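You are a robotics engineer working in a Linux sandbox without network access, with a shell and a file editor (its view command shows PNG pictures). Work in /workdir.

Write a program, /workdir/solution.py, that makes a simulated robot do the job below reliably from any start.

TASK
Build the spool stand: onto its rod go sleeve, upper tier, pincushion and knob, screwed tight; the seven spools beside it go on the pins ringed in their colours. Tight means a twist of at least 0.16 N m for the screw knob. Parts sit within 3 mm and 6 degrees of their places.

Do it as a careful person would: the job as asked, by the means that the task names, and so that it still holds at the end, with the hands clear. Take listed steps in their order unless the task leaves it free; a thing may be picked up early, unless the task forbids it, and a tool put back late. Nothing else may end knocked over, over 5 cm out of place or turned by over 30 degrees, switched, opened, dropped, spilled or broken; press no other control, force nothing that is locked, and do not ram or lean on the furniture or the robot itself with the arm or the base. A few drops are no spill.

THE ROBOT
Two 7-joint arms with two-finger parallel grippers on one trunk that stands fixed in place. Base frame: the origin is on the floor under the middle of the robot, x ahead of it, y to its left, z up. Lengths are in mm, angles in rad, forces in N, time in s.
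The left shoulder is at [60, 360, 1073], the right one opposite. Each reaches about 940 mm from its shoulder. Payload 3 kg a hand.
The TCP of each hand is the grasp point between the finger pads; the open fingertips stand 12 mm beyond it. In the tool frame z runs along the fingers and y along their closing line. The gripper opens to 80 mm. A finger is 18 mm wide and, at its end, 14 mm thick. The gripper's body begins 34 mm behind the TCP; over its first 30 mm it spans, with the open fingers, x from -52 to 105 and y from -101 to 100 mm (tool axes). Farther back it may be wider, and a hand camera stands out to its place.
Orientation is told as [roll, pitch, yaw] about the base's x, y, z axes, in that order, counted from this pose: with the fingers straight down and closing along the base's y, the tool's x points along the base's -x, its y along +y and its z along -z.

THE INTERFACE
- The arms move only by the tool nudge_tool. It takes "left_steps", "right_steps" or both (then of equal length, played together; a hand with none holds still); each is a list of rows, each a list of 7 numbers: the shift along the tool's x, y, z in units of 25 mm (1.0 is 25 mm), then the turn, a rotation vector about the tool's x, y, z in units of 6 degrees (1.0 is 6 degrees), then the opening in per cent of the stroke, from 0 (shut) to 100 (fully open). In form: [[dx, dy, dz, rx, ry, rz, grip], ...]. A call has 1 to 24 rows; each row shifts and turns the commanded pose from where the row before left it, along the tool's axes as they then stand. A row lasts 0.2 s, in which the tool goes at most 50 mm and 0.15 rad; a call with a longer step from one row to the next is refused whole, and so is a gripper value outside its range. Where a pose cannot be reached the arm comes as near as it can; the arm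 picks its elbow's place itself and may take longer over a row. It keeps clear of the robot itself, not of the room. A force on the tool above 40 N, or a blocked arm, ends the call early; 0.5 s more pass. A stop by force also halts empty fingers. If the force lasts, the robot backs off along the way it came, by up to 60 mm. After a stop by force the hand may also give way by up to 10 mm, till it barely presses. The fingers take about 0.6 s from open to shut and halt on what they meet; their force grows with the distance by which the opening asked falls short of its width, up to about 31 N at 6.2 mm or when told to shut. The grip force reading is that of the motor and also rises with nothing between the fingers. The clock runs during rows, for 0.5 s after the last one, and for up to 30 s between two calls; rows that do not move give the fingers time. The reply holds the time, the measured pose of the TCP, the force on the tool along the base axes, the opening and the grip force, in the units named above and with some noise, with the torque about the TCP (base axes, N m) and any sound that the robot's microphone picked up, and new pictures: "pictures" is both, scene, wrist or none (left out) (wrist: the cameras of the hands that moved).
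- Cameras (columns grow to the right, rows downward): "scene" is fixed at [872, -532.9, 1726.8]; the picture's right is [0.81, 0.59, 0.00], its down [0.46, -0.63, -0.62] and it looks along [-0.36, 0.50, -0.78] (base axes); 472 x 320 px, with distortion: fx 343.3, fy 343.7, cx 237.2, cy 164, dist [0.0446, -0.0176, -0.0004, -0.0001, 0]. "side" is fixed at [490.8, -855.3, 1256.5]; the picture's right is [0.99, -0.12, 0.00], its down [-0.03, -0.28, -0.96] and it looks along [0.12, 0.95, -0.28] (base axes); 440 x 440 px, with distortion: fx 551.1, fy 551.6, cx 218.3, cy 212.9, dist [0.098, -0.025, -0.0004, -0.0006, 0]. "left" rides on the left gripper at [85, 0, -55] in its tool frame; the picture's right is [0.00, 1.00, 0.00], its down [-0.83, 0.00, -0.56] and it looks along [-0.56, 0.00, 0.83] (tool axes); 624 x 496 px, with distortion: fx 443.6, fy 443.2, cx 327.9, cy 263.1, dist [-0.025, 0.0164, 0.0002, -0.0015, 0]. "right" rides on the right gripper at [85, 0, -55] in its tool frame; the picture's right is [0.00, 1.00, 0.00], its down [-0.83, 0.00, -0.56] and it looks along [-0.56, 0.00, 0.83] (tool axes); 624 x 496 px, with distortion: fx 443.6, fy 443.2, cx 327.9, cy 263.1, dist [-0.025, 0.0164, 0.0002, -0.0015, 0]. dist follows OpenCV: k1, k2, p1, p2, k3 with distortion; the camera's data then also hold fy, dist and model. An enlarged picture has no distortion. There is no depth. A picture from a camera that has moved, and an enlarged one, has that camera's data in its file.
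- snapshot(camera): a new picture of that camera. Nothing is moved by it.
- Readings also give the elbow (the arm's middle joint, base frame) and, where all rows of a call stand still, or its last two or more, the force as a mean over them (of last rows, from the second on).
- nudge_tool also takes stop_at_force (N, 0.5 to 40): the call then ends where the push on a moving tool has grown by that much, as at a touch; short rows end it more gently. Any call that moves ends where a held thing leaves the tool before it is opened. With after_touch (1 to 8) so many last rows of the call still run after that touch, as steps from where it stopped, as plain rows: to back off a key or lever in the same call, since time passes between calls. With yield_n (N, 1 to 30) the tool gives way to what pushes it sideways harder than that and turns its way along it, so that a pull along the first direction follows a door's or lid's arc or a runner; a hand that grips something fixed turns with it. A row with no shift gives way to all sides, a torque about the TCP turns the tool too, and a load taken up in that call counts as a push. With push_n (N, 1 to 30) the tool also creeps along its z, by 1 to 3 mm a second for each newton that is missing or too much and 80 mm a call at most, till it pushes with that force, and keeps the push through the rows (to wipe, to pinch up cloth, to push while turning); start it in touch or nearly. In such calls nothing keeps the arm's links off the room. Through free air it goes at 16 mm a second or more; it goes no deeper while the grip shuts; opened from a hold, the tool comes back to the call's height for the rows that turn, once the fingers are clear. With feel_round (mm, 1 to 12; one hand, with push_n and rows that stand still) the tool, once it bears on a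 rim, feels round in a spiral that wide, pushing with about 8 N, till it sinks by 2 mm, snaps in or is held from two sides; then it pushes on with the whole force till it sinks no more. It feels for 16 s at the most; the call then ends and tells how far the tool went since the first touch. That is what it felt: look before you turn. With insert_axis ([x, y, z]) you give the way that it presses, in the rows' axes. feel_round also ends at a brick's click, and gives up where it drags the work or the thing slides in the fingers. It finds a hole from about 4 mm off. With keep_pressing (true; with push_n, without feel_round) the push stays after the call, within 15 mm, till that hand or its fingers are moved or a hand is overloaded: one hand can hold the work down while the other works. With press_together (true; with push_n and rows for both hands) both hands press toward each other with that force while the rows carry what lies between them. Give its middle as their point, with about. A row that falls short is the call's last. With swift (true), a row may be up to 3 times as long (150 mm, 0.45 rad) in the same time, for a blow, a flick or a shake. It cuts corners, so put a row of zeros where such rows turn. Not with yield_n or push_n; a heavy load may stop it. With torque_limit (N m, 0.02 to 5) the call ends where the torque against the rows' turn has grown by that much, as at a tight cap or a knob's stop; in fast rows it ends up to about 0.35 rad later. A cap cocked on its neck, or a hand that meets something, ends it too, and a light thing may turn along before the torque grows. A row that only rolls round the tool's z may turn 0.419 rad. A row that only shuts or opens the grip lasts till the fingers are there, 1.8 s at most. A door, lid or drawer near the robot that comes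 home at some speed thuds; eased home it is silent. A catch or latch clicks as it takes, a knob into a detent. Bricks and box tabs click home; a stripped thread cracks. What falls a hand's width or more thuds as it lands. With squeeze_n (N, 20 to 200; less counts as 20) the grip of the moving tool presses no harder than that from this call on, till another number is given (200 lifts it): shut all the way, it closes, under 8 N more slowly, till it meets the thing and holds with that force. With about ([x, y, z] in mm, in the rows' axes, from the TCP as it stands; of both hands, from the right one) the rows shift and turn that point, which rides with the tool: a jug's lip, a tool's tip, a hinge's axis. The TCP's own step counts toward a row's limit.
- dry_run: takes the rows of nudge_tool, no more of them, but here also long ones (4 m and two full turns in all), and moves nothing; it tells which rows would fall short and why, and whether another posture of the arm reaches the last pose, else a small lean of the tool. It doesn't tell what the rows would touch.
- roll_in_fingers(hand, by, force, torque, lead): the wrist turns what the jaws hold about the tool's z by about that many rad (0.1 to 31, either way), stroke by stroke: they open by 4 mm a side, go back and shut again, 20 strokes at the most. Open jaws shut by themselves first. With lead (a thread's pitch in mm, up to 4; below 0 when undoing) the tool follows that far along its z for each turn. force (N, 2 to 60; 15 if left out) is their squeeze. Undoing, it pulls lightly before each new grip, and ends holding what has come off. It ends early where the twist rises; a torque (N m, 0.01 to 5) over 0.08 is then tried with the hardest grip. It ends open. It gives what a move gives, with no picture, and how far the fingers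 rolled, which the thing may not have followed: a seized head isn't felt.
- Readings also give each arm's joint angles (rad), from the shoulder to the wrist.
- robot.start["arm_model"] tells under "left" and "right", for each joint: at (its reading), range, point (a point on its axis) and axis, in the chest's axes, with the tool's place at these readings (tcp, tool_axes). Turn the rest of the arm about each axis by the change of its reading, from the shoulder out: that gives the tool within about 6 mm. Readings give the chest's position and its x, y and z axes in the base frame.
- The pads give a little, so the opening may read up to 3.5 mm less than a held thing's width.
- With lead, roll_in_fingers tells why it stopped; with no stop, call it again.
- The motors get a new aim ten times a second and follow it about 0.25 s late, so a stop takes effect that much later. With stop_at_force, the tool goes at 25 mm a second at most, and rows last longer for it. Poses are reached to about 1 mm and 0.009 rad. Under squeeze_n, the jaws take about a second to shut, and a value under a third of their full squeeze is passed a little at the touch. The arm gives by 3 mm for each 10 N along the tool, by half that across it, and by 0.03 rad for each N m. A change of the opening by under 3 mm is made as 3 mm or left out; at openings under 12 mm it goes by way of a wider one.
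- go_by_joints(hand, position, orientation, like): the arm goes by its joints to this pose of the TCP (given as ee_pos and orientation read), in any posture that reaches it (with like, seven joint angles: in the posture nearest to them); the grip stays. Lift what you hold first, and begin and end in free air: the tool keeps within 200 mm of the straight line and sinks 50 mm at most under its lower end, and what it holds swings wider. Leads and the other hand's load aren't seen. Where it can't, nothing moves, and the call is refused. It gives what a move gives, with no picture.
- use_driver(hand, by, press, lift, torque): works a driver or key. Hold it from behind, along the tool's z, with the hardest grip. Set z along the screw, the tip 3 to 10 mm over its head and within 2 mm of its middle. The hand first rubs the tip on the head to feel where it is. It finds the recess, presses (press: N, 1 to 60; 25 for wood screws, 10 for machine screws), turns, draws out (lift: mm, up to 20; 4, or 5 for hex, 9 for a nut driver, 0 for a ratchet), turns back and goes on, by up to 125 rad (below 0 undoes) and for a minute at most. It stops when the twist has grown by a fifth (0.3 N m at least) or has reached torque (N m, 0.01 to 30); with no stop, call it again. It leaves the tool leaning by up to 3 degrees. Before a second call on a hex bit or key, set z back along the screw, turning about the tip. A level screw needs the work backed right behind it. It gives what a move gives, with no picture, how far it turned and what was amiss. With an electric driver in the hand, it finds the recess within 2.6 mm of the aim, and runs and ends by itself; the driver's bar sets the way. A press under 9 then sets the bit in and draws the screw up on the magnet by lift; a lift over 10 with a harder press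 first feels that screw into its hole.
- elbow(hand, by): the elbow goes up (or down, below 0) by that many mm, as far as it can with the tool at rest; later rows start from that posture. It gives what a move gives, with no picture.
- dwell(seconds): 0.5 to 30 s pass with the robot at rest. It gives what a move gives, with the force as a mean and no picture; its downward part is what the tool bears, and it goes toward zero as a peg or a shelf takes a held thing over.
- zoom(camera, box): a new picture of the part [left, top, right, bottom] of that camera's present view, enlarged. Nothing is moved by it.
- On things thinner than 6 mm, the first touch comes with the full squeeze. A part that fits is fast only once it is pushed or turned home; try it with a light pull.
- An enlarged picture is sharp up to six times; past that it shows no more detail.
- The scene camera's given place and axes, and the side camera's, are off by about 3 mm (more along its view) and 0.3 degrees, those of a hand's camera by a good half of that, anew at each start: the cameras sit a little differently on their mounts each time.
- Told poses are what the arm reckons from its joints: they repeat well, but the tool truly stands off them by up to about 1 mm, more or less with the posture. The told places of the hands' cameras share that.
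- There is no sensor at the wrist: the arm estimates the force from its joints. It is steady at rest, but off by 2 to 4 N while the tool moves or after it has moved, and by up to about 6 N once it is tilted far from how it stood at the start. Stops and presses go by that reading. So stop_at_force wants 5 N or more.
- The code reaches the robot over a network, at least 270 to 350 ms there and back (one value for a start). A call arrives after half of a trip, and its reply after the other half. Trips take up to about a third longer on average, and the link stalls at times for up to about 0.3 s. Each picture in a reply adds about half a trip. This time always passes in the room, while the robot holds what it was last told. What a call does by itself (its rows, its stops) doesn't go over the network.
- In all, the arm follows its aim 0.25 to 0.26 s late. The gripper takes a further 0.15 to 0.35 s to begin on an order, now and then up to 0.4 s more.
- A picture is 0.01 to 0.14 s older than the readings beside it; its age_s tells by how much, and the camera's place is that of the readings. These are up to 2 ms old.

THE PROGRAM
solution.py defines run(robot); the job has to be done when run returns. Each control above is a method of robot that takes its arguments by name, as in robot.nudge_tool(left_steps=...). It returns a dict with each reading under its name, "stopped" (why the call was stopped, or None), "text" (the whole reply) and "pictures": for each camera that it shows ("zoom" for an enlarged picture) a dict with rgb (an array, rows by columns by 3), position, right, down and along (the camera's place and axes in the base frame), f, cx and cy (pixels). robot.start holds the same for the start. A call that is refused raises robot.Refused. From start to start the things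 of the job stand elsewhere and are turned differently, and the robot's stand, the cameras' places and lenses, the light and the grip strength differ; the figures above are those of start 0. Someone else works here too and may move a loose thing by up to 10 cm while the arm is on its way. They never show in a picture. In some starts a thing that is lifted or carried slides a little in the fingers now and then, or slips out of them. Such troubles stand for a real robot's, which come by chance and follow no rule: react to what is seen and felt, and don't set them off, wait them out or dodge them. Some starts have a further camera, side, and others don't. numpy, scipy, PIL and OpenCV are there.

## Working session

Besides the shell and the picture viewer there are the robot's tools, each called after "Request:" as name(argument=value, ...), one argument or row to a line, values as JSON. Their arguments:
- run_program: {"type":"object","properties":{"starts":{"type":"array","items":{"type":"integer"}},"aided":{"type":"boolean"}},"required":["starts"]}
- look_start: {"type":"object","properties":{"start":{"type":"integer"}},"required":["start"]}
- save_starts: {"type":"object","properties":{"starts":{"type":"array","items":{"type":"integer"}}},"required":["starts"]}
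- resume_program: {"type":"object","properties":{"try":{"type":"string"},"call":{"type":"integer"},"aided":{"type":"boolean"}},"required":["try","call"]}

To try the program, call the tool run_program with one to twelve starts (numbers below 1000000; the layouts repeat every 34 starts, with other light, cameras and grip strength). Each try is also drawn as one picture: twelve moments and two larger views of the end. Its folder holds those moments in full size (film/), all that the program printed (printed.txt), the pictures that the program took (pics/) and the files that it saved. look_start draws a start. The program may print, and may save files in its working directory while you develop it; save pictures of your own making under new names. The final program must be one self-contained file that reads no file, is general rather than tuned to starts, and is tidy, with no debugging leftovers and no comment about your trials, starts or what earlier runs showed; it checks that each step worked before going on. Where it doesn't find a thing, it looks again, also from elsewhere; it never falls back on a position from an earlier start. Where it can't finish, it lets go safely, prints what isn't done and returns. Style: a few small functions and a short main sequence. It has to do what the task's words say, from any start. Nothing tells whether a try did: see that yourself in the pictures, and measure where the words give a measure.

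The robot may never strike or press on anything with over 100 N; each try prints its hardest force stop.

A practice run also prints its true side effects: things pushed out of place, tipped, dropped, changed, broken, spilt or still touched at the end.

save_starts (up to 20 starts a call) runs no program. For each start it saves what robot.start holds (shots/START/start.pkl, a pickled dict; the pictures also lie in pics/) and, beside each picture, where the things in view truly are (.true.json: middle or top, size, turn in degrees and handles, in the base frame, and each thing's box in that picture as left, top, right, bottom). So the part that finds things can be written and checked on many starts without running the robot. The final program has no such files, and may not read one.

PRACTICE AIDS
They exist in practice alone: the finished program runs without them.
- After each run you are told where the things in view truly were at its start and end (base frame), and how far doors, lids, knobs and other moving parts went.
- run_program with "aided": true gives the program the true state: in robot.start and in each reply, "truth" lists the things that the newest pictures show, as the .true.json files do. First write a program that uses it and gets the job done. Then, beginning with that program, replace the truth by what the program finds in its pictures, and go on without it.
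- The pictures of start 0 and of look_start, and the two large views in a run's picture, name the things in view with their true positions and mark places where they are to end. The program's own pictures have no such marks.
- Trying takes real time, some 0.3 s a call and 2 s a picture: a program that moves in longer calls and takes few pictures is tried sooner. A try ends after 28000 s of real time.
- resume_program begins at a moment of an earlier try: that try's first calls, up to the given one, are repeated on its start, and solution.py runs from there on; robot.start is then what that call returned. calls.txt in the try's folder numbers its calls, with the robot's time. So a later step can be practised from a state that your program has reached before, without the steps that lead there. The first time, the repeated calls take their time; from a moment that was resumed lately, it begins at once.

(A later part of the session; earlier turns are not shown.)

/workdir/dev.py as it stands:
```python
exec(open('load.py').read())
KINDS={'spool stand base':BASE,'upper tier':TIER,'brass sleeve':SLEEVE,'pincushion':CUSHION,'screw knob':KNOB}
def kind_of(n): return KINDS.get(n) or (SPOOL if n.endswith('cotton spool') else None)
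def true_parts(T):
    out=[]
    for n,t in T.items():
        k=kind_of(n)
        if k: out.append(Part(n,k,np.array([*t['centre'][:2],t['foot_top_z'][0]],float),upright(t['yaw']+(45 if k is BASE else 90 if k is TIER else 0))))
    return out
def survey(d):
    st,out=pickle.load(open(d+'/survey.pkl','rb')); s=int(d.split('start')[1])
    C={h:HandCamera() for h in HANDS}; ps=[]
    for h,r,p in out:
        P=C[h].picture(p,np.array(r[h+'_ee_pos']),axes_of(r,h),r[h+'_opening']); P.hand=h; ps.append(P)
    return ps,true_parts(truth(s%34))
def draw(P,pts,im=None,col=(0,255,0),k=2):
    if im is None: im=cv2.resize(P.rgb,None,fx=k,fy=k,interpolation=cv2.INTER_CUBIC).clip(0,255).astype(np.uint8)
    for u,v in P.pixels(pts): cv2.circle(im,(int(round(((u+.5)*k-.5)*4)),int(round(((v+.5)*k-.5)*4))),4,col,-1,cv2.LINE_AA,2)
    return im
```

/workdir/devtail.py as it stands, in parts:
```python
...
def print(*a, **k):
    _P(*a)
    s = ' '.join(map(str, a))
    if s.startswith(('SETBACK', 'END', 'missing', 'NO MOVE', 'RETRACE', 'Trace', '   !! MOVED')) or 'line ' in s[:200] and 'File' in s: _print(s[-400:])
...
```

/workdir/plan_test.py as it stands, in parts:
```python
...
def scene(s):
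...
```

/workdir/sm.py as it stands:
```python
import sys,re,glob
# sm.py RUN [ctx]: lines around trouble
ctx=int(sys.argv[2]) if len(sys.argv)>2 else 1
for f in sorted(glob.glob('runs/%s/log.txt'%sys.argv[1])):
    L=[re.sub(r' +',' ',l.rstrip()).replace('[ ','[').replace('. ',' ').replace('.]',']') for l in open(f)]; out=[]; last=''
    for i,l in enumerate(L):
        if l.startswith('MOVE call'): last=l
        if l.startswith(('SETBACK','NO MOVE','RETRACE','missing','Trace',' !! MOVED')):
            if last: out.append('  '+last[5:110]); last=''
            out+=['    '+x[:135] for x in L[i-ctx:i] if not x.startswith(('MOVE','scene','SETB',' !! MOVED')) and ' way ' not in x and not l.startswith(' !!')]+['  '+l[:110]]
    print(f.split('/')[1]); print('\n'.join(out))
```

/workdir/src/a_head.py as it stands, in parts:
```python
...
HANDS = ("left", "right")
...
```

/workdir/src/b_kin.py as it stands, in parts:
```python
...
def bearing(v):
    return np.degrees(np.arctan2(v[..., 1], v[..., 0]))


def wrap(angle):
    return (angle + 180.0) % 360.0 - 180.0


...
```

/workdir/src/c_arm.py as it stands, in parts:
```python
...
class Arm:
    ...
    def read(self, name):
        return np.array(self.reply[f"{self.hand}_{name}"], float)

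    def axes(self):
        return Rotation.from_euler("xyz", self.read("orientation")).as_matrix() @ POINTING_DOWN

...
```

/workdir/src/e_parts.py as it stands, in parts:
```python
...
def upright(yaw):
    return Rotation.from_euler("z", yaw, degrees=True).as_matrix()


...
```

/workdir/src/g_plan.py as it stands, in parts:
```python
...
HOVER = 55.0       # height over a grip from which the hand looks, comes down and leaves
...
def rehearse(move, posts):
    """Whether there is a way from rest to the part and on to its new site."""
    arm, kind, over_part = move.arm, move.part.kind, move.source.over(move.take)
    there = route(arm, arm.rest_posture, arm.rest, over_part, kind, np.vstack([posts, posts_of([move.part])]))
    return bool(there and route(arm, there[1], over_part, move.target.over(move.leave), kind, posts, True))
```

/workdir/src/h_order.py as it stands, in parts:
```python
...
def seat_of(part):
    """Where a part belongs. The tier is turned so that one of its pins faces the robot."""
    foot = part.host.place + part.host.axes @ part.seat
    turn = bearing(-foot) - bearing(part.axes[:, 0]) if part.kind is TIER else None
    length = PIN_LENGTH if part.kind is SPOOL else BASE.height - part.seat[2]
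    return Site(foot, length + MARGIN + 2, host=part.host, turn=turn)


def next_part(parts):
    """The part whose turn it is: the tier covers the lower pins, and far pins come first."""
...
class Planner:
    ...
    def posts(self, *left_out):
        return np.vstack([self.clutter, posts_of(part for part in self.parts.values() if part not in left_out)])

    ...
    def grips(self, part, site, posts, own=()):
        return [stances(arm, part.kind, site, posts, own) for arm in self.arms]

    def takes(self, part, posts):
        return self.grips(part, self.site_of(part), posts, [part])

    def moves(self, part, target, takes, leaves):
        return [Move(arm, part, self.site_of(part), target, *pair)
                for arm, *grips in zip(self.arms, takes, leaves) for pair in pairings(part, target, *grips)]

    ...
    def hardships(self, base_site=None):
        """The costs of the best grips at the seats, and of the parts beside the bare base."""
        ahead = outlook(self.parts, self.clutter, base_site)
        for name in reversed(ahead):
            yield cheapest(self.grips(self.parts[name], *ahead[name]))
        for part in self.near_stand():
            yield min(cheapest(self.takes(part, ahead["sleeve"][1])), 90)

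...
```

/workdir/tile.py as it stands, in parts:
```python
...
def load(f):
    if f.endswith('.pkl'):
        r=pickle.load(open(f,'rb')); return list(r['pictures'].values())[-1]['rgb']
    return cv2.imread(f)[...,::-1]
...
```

```bash
cd /workdir
cat > ca.py <<'E'
import sys,pickle,numpy as np
np.set_printoptions(suppress=True,linewidth=200)
A=pickle.load(open('runs/%s/all.pkl'%sys.argv[1],'rb'))
for n,name,k,r in A:
    if int(sys.argv[2])<=n<=int(sys.argv[3]):
        h=k.get('hand') or ('left' if 'left_steps' in k else 'right')
        if h+'_ee_pos' not in r: continue
        rows=np.array(k.get(h+'_steps',[[0]*7])); o={a:b for a,b in k.items() if 'steps' not in a and a not in('hand','position','orientation','like','pictures','keep_pressing')}
        print(n,name[:5],h[0],len(rows),(rows[:,:6].sum(0)*[25,25,25,6,6,6]).round().astype(int),''.join('%s=%s '%(a[:6],b) for a,b in o.items() if a!='insert_axis'),r[h+'_ee_pos'],'yaw %.0f'%np.degrees(r[h+'_orientation'][2]),'F',r[h+'_contact_force'],'T',r[h+'_ft_torque'][2],'op',r[h+'_opening'],np.round(r[h+'_joint angles'],2) if len(sys.argv)>4 else '',(r['stopped'] or '')[25:80])
E
python ca.py 017_start6 116 120 q; python ca.py 017_start9 290 313 | cut -c1-150 | awk 'NR<8||NR%3==0'; python ca.py 017_start9 293 294 q
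```

```text
116 nudge l 1 [1 1 1 0 0 0]  [760.3, -85.9, 1007.7] yaw -83 F [-2.4, -1.5, 0.1] T 0.22 op 31.4 [ 0.34  1.    0.38  0.8  -0.04  1.16 -0.92] 
117 nudge l 1 [ 1 -1  0  0  0  0]  [759.7, -85.2, 1008.0] yaw -83 F [-2.7, -1.0, -0.6] T 0.14 op 31.4 [ 0.33  0.99  0.38  0.82 -0.04  1.15 -0.92] 
118 nudge l 8 [13  0 36  0  0  0] stop_a=6.0  [759.4, -85.8, 972.6] yaw -83 F [-2.0, -1.6, 3.3] T 0.18 op 31.4 [ 0.32  1.01  0.38  0.88 -0.04  1.07 -0.93] 
119 nudge l 2 [0 0 0 0 0 0]  [759.4, -85.8, 972.6] yaw -83 F [-2.1, -1.6, 3.3] T 0.18 op 31.4 [ 0.32  1.01  0.38  0.88 -0.04  1.07 -0.93] 
120 nudge l 3 [-14   0 -39   0   0   0]  [759.6, -85.2, 1010.2] yaw -83 F [0.2, -0.4, -3.0] T -0.03 op 31.4 [ 0.34  0.99  0.38  0.81 -0.04  1.15 -0.92] 
290 nudge r 7 [  0   0   2   1   0 -45]  [761.1, -112.2, 1086.1] yaw 125 F [-0.2, -0.2, -0.9] T -0.19 op 44.5  
291 nudge r 1 [0 0 0 0 0 0]  [761.4, -112.1, 1087.1] yaw 125 F [0.1, 0.2, 0.1] T -0.3 op 29.2  
292 nudge r 6 [0 0 0 0 0 0] push_n=9  [761.4, -112.1, 1087.1] yaw 125 F [-0.4, -0.2, 9.2] T -0.28 op 29.2  
293 nudge r 2 [0 0 0 0 0 4] push_n=9 torque=0.3  [761.4, -112.1, 1087.1] yaw 121 F [0.0, -0.9, 10.0] T -0.08 op 29.2  
294 nudge r 2 [0 0 0 0 0 4] push_n=9 torque=0.3  [761.4, -112.1, 1087.1] yaw 118 F [0.1, -1.2, 8.9] T 0.18 op 29.2  
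295 nudge r 2 [0 0 0 0 0 4] push_n=9 torque=0.3  [761.4, -112.1, 1087.1] yaw 114 F [-0.5, -0.5, 9.2] T 0.16 op 29.2  
296 nudge r 2 [0 0 0 0 0 4] push_n=9 torque=0.3  [761.3, -112.0, 1087.0] yaw 111 F [-1.3, -1.0, 8.5] T 0.08 op 29.2  
298 nudge r 2 [0 0 0 0 0 4] push_n=9 torque=0.3  [761.4, -111.9, 1087.0] yaw 104 F [0.0, -1.3, 8.8] T 0.03 op 29.2  
301 nudge r 2 [0 0 0 0 0 4] push_n=9 torque=0.3  [761.4, -111.8, 1086.5] yaw 92 F [-1.4, -1.6, 8.3] T -0.1 op 28.5  
304 nudge r 2 [0 0 0 0 0 4] push_n=9 torque=0.3  [761.7, -111.4, 1086.1] yaw 88 F [-1.7, -0.3, 0.8] T -0.36 op 28.5  and): the torque grew by the amou
307 nudge r 2 [0 0 0 0 0 4] push_n=9 torque=0.3  [761.6, -110.9, 1085.9] yaw 85 F [-0.4, -0.8, 0.7] T -0.18 op 28.5  and): the torque grew by the amou
310 nudge r 2 [0 0 0 0 0 4] push_n=9 torque=0.3  [760.9, -110.7, 1085.7] yaw 84 F [-2.0, -1.9, 1.6] T -0.28 op 28.5  and): the torque grew by the amou
313 nudge r 1 [0 0 0 0 0 0]  [760.7, -110.6, 1085.6] yaw 82 F [-0.6, -2.2, 1.1] T -0.24 op 38.6  
293 nudge r 2 [0 0 0 0 0 4] push_n=9 torque=0.3  [761.4, -112.1, 1087.1] yaw 121 F [0.0, -0.9, 10.0] T -0.08 op 29.2 [ 0.13  0.71  0.35  1.02 -0.22  1.44 -1.68] 
294 nudge r 2 [0 0 0 0 0 4] push_n=9 torque=0.3  [761.4, -112.1, 1087.1] yaw 118 F [0.1, -1.2, 8.9] T 0.18 op 29.2 [ 0.14  0.71  0.34  1.02 -0.22  1.45 -1.62] 
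```

```bash
cd /workdir && export OMP_NUM_THREADS=1
cat > stuck.py <<'E'
exec(open('plan_test.py').read().split("if __name__")[0])
def state(run,k=-1):
    s=int(run.split('start')[1]); P=scene(s%34); num=lambda f:int(''.join(c for c in f.split('/')[-1] if c.isdigit()))
    fs=sorted(glob.glob('runs/%s/c*_sight.pkl'%run)+glob.glob('runs/%s/c*_rest.pkl'%run),key=num); d=pickle.load(open(fs[k],'rb'))
    sc=sorted([f for f in glob.glob('runs/%s/scene_*.pkl'%run) if num(f)<=num(fs[k])],key=num)[-1]
    P.clutter,P.spots=pickle.load(open(sc,'rb'))
    for n,p,a,m in d['parts']:
        q=P.parts[n]
        if q.kind.pins: a=upright(min(bearing(a[:,0])+np.arange(0,360,360/q.kind.pins[0]),key=lambda y:abs(wrap(y-bearing(q.axes[:,0])))))
        q.place,q.axes,q.mounted=p,a,m
    return P
if __name__=='__main__':
  for run in sys.argv[1:]:
    P=state(run); part=next_part(P.parts); seat=seat_of(part); posts=P.posts(part)
    print(run,part.name,part.place.round(),seat.foot.round(),'hard',np.round(list(P.hardships())))
    T,L=P.takes(part,posts),P.grips(part,seat,posts)
    for nm,G in (('take',T),('leave',L)):
        for h,(ps,c) in zip(HANDS,G): print('  ',nm,h,len(ps),sorted(set(ps[:,4])),[ (p[3],p[4],round(k)) for p,k in zip(ps[np.argsort(c)][:3],np.sort(c))])
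    ms=sorted(P.moves(part,seat,T,L),key=lambda m:m.cost); print('   moves',[(round(m.cost),rehearse(m,posts)) for m in ms[:5]])
E
python stuck.py 017_start20 017_start21 | sed 's/np.float64//g; s/\.0)/)/g; s/[()]//g'
```

```text
Traceback (most recent call last):
  File "/workdir/stuck.py", line 15, in <module>
    print(run,part.name,part.place.round(),seat.foot.round(),'hard',np.round(list(P.hardships())))
                                                                             ~~~~^^^^^^^^^^^^^^^
  File "/workdir/src/h_order.py", line 138, in hardships
    yield min(cheapest(self.takes(part, ahead["sleeve"][1])), 90)
                                        ~~~~~^^^^^^^^^^
KeyError: 'sleeve'
```

```bash
cd /workdir && export OMP_NUM_THREADS=1 && sed -i 's/yield min(cheapest(self.takes(part, ahead\["sleeve"\]\[1\])), 90)/yield min(cheapest(self.takes(part, next(iter(ahead.values()))[1])), 90)/' src/h_order.py && python stuck.py 017_start20 017_start21 | sed 's/np.float64//g; s/\.0)/)/g; s/[()]//g'; grep 'MOVE call' runs/017_start2[01]/log.txt | cut -c14-130
```

```text
017_start20 yellow spool [799. 243. 910.] [ 691. -155.  934.] hard [5. 0. 1. 1. 1. 2. 1. 1. 0. 0. 0. 0.]
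   take left 0 [] []
   take right 0 [] []
   leave left 90 [-80, -65, -50, -35, -20, 10, 20, 30, 40, 45] [7.5, 30, 1, 15, 30, 1, 0, 30, 1]
   leave right 164 [-80, -65, -50, -35, -20, 0, 10, 20, 30, 40, 45] [7.5, 30, 1, 15, 30, 1, 0, 30, 1]
   moves []
017_start21 blue spool [576. 593. 910.] [529. 369. 934.] hard [ 5.  0.  1.  1.  0.  2.  1.  0. 90.  1.  0.  0.]
   take left 0 [] []
   take right 0 [] []
   leave left 94 [-80, -65, -50, -35, -20, 0, 10, 20, 30, 40, 45] [52.5, 30, 2, 45, 30, 2, 60, 30, 2]
   leave right 69 [-80, -65, -50, -35, 30, 40, 45] [67.5, 30, 1, 52.5, 30, 1, 60, 30, 1]
   moves []
t20/log.txt:MOVE call 32 blue spool PARK right take [ 853. -131.  947.   75.   30.] leave [668. 180. 947.  22.  30.] 
t20/log.txt:MOVE call 50 sleeve seat right take [ 861. -193.  956. -120.  -65.] leave [ 728. -129.  980.  -68.  -65.]
t20/log.txt:MOVE call 76 white spool seat right take [801.  86. 947.  15.  30.] leave [ 757. -157.  971.  105.   30.]
t20/log.txt:MOVE call 100 red spool seat left take [637.  82. 947. -82.  30.] leave [760. -92. 971. -90.  30.] cost 5
t21/log.txt:MOVE call 33 base PARK left take [ 504.  408. 1060.    0.    0.] leave [ 483.  371. 1060.    0.    0.] co
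t21/log.txt:MOVE call 51 sleeve PARK left take [409. 477. 956. -22.   0.] leave [557. 502. 956.  22.   0.] cost 12
t21/log.txt:MOVE call 70 sleeve seat left take [562. 499. 956. -30. -70.] leave [489. 371. 980.   0. -70.] cost 9
t21/log.txt:MOVE call 105 sleeve PARK left take [558. 502. 956.  98.   0.] leave [578. 243. 956.   0.   0.] cost 10
t21/log.txt:MOVE call 125 sleeve seat left take [582. 239. 956. -45. -70.] leave [544. 415. 980.   0. -70.] cost 9
t21/log.txt:MOVE call 150 white spool seat left take [512. 579. 947.  -8.  10.] leave [545. 462. 971. -52.  10.] cost
t21/log.txt:MOVE call 172 yellow spool seat left take [ 305.  529.  947. -120.   30.] leave [ 584.  407.  971. -158. 
t21/log.txt:MOVE call 199 red spool seat left take [ 383.  514.  947. -142.   10.] leave [491. 423. 971.  38.  10.] c
```

```bash
cd /workdir; ls; wc -l src/*.py; cat mk.sh; cat devtail.py
```

```text
ca.py
cl.py
common.py
cv.py
dev.py
devtail.py
e1.py
e2.py
feas.py
fing.py
geo.py
lay.py
lib.py
load.py
log.txt
mk.sh
mont.py
o1.txt
o2.txt
pics
plan_test.py
prof.py
runs
scenes.py
shots
sm.py
solution.py
src
start0
stuck.py
sv.py
t1.py
t2.py
t3.py
t4.py
t5.py
t6.py
t7.py
t8.py
t9.py
tile.py
v
   23 src/a_head.py
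  161 src/b_kin.py
  115 src/c_arm.py
  176 src/d_eye.py
  159 src/e_parts.py
  216 src/f_find.py
  152 src/g_plan.py
  170 src/h_order.py
  244 src/i_work.py
   52 src/j_main.py
 1468 total
#!/bin/bash
cat /workdir/src/*.py /workdir/devtail.py "$@" > /workdir/solution.py


import pickle as _pk, traceback as _tb, time as _time
_S = dict(truth={}, n=0, t=0, robot=None)
def _short(n): return {'spool stand base':'base','upper tier':'tier','brass sleeve':'sleeve','screw knob':'knob'}.get(n,n.replace('cotton ',''))
_F = open('log.txt', 'w'); _print = print; _ALL = []
def _P(*a, **k): _print(*a, file=_F, flush=True)
def print(*a, **k):
    _P(*a)
    s = ' '.join(map(str, a))
    if s.startswith(('SETBACK', 'END', 'missing', 'NO MOVE', 'RETRACE', 'Trace', '   !! MOVED')) or 'line ' in s[:200] and 'File' in s: _print(s[-400:])
class _Spy:
    def __init__(s, robot): s._r = robot; s.start = robot.start; s.Refused = robot.Refused
    def __getattr__(s, name):
        def call(**k):
            r = getattr(s._r, name)(**k); _S['n'] += 1; _S['t'] = r.get('time_s', _S['t']); _S['reply'] = r
            T = r.get('truth'); _ALL.append((_S['n'], name, k, {a: b for a, b in r.items() if a not in ('pictures', 'text', 'truth')}))
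            if T and r.get('pictures'):
                _S['now'] = {}
                for t in (T if isinstance(T, list) else T.get('things', [])):
                    n = _short(t['name']); old = _S['truth'].get(n); _S['truth'][n] = _S['now'][n] = t
                    if old and n not in ('press stud','dog biscuit','thread reel') and sum(_short(u['name']) == n for u in (T if isinstance(T, list) else T.get('things', []))) == 1 and _S.get('part') != 'knob' and n != _S.get('part') and 'foot_top_z' in t and (np.linalg.norm(np.array(old['centre']) - t['centre']) > 2.5 or abs(t['tilt']-old['tilt']) > 3):
                        print('   !! MOVED', n, old['centre'], '->', t['centre'], 'tilt', t['tilt'], 'call', _S['n'])
            if r.get('stopped') and "row's line" not in r['stopped']: print('   !! stopped', _S['n'], r['stopped'][:150])
            for line in r.get('text', '').split('\n'):
                if any(w in line for w in ('sound', 'heard', 'thud', 'crack', 'click', 'short')): print('   !! text', _S['n'], line[:200])
            return r
        return call
def log(tag, part, place, axes, share, picture):
    t = _S.get('now', {}).get(part.name) if picture else None
    tr = ''
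    if t:
        c = place + axes[:, 2] * part.kind.height / 2
        tr = 'err %s truetilt %s' % (np.round(c - t['centre'], 1), t['tilt'])
    _P('  %3d %5.0fs %-5s %-12s at %s d %s tilt %.1f share %.2f %s' % (_S['n'], _S['t'], tag, part.name, place.round(1), (place - part.place).round(1), np.degrees(np.arccos(min(axes[2, 2], 1))), share, tr), flush=True)
    if picture and _S['planner']:
        parts = [replace(p, host=None) for p in _S['planner'].parts.values()]
        _pk.dump(dict(tag=tag, name=part.name, place=place, axes=axes, share=share, position=picture.position, shot=picture.lens, usable=picture.usable > 0, tint=np.median(picture.lens['rgb'].reshape(-1,3)/(picture.rgb.reshape(-1,3)+1e-3),0),
                      parts=[(p.name, p.place, p.axes, p.mounted) for p in parts], reply={k: v for k, v in _S['reply'].items() if k != 'pictures'}, scene=_S['reply']['pictures'].get('scene')), open('c%03d_%s.pkl' % (_S['n'], tag), 'wb'))
def log_scene(planner, pictures):
    _S['planner'] = planner
    _pk.dump((planner.clutter, planner.spots), open('scene_%d.pkl' % _S['n'], 'wb'))
    _pk.dump([(p.lens, p.position, p.usable > 0, np.median(p.lens['rgb'].reshape(-1,3)/(p.rgb.reshape(-1,3)+1e-3),0)) for p in pictures], open('views_%d.pkl' % _S['n'], 'wb'))
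    print('scene', len(planner.parts), len(planner.clutter), ' '.join('%s %s' % (n[:4], p.place[:2].round()) for n, p in planner.parts.items()))
def log_move(m):
    if not m: return print('NO MOVE')
    _S['part'] = m.part.name
    print('MOVE call %d %s %s %s take %s leave %s cost %.0f' % (_S['n'], m.part.name, 'seat' if m.target.host else 'PARK', m.arm.hand, m.take.round(), m.leave.round(), m.cost), flush=True)
def log_rest(robot):
    r = robot.snapshot(camera='scene')
    _pk.dump(dict(scene=r['pictures']['scene'], truth=r.get('truth'), parts=[(p.name, p.place, p.axes, p.mounted) for p in _S['planner'].parts.values()]), open('c%03d_rest.pkl' % _S['n'], 'wb'))
def log_way(arm, way, posts):
    q = arm.read('joint angles'); d = np.abs(q - way[1]); c = np.linalg.norm(arm.kin.spheres(q[None])[0] - arm.kin.spheres(way[1][None])[0], axis=2)[0]
    _P('  %3d way dq %.2f dwrist %.0f room %.0f ease %.2f' % (_S['n'], d.max(), c[[0,1,2,3,4,9,10,11,12]].max(), arm_room(arm, q[None], posts)[0], arm.kin.ease(q[None])[0]))
_run = run
def run(robot):
    np.set_printoptions(suppress=True)
    try: _run(_Spy(robot))
    except Exception: print(_tb.format_exc()[-900:])
    _pk.dump(_ALL, open('all.pkl', 'wb'))
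    print('END calls', _S['n'], 'time', _S['t'], 'cpu %.0f' % _time.process_time())
```

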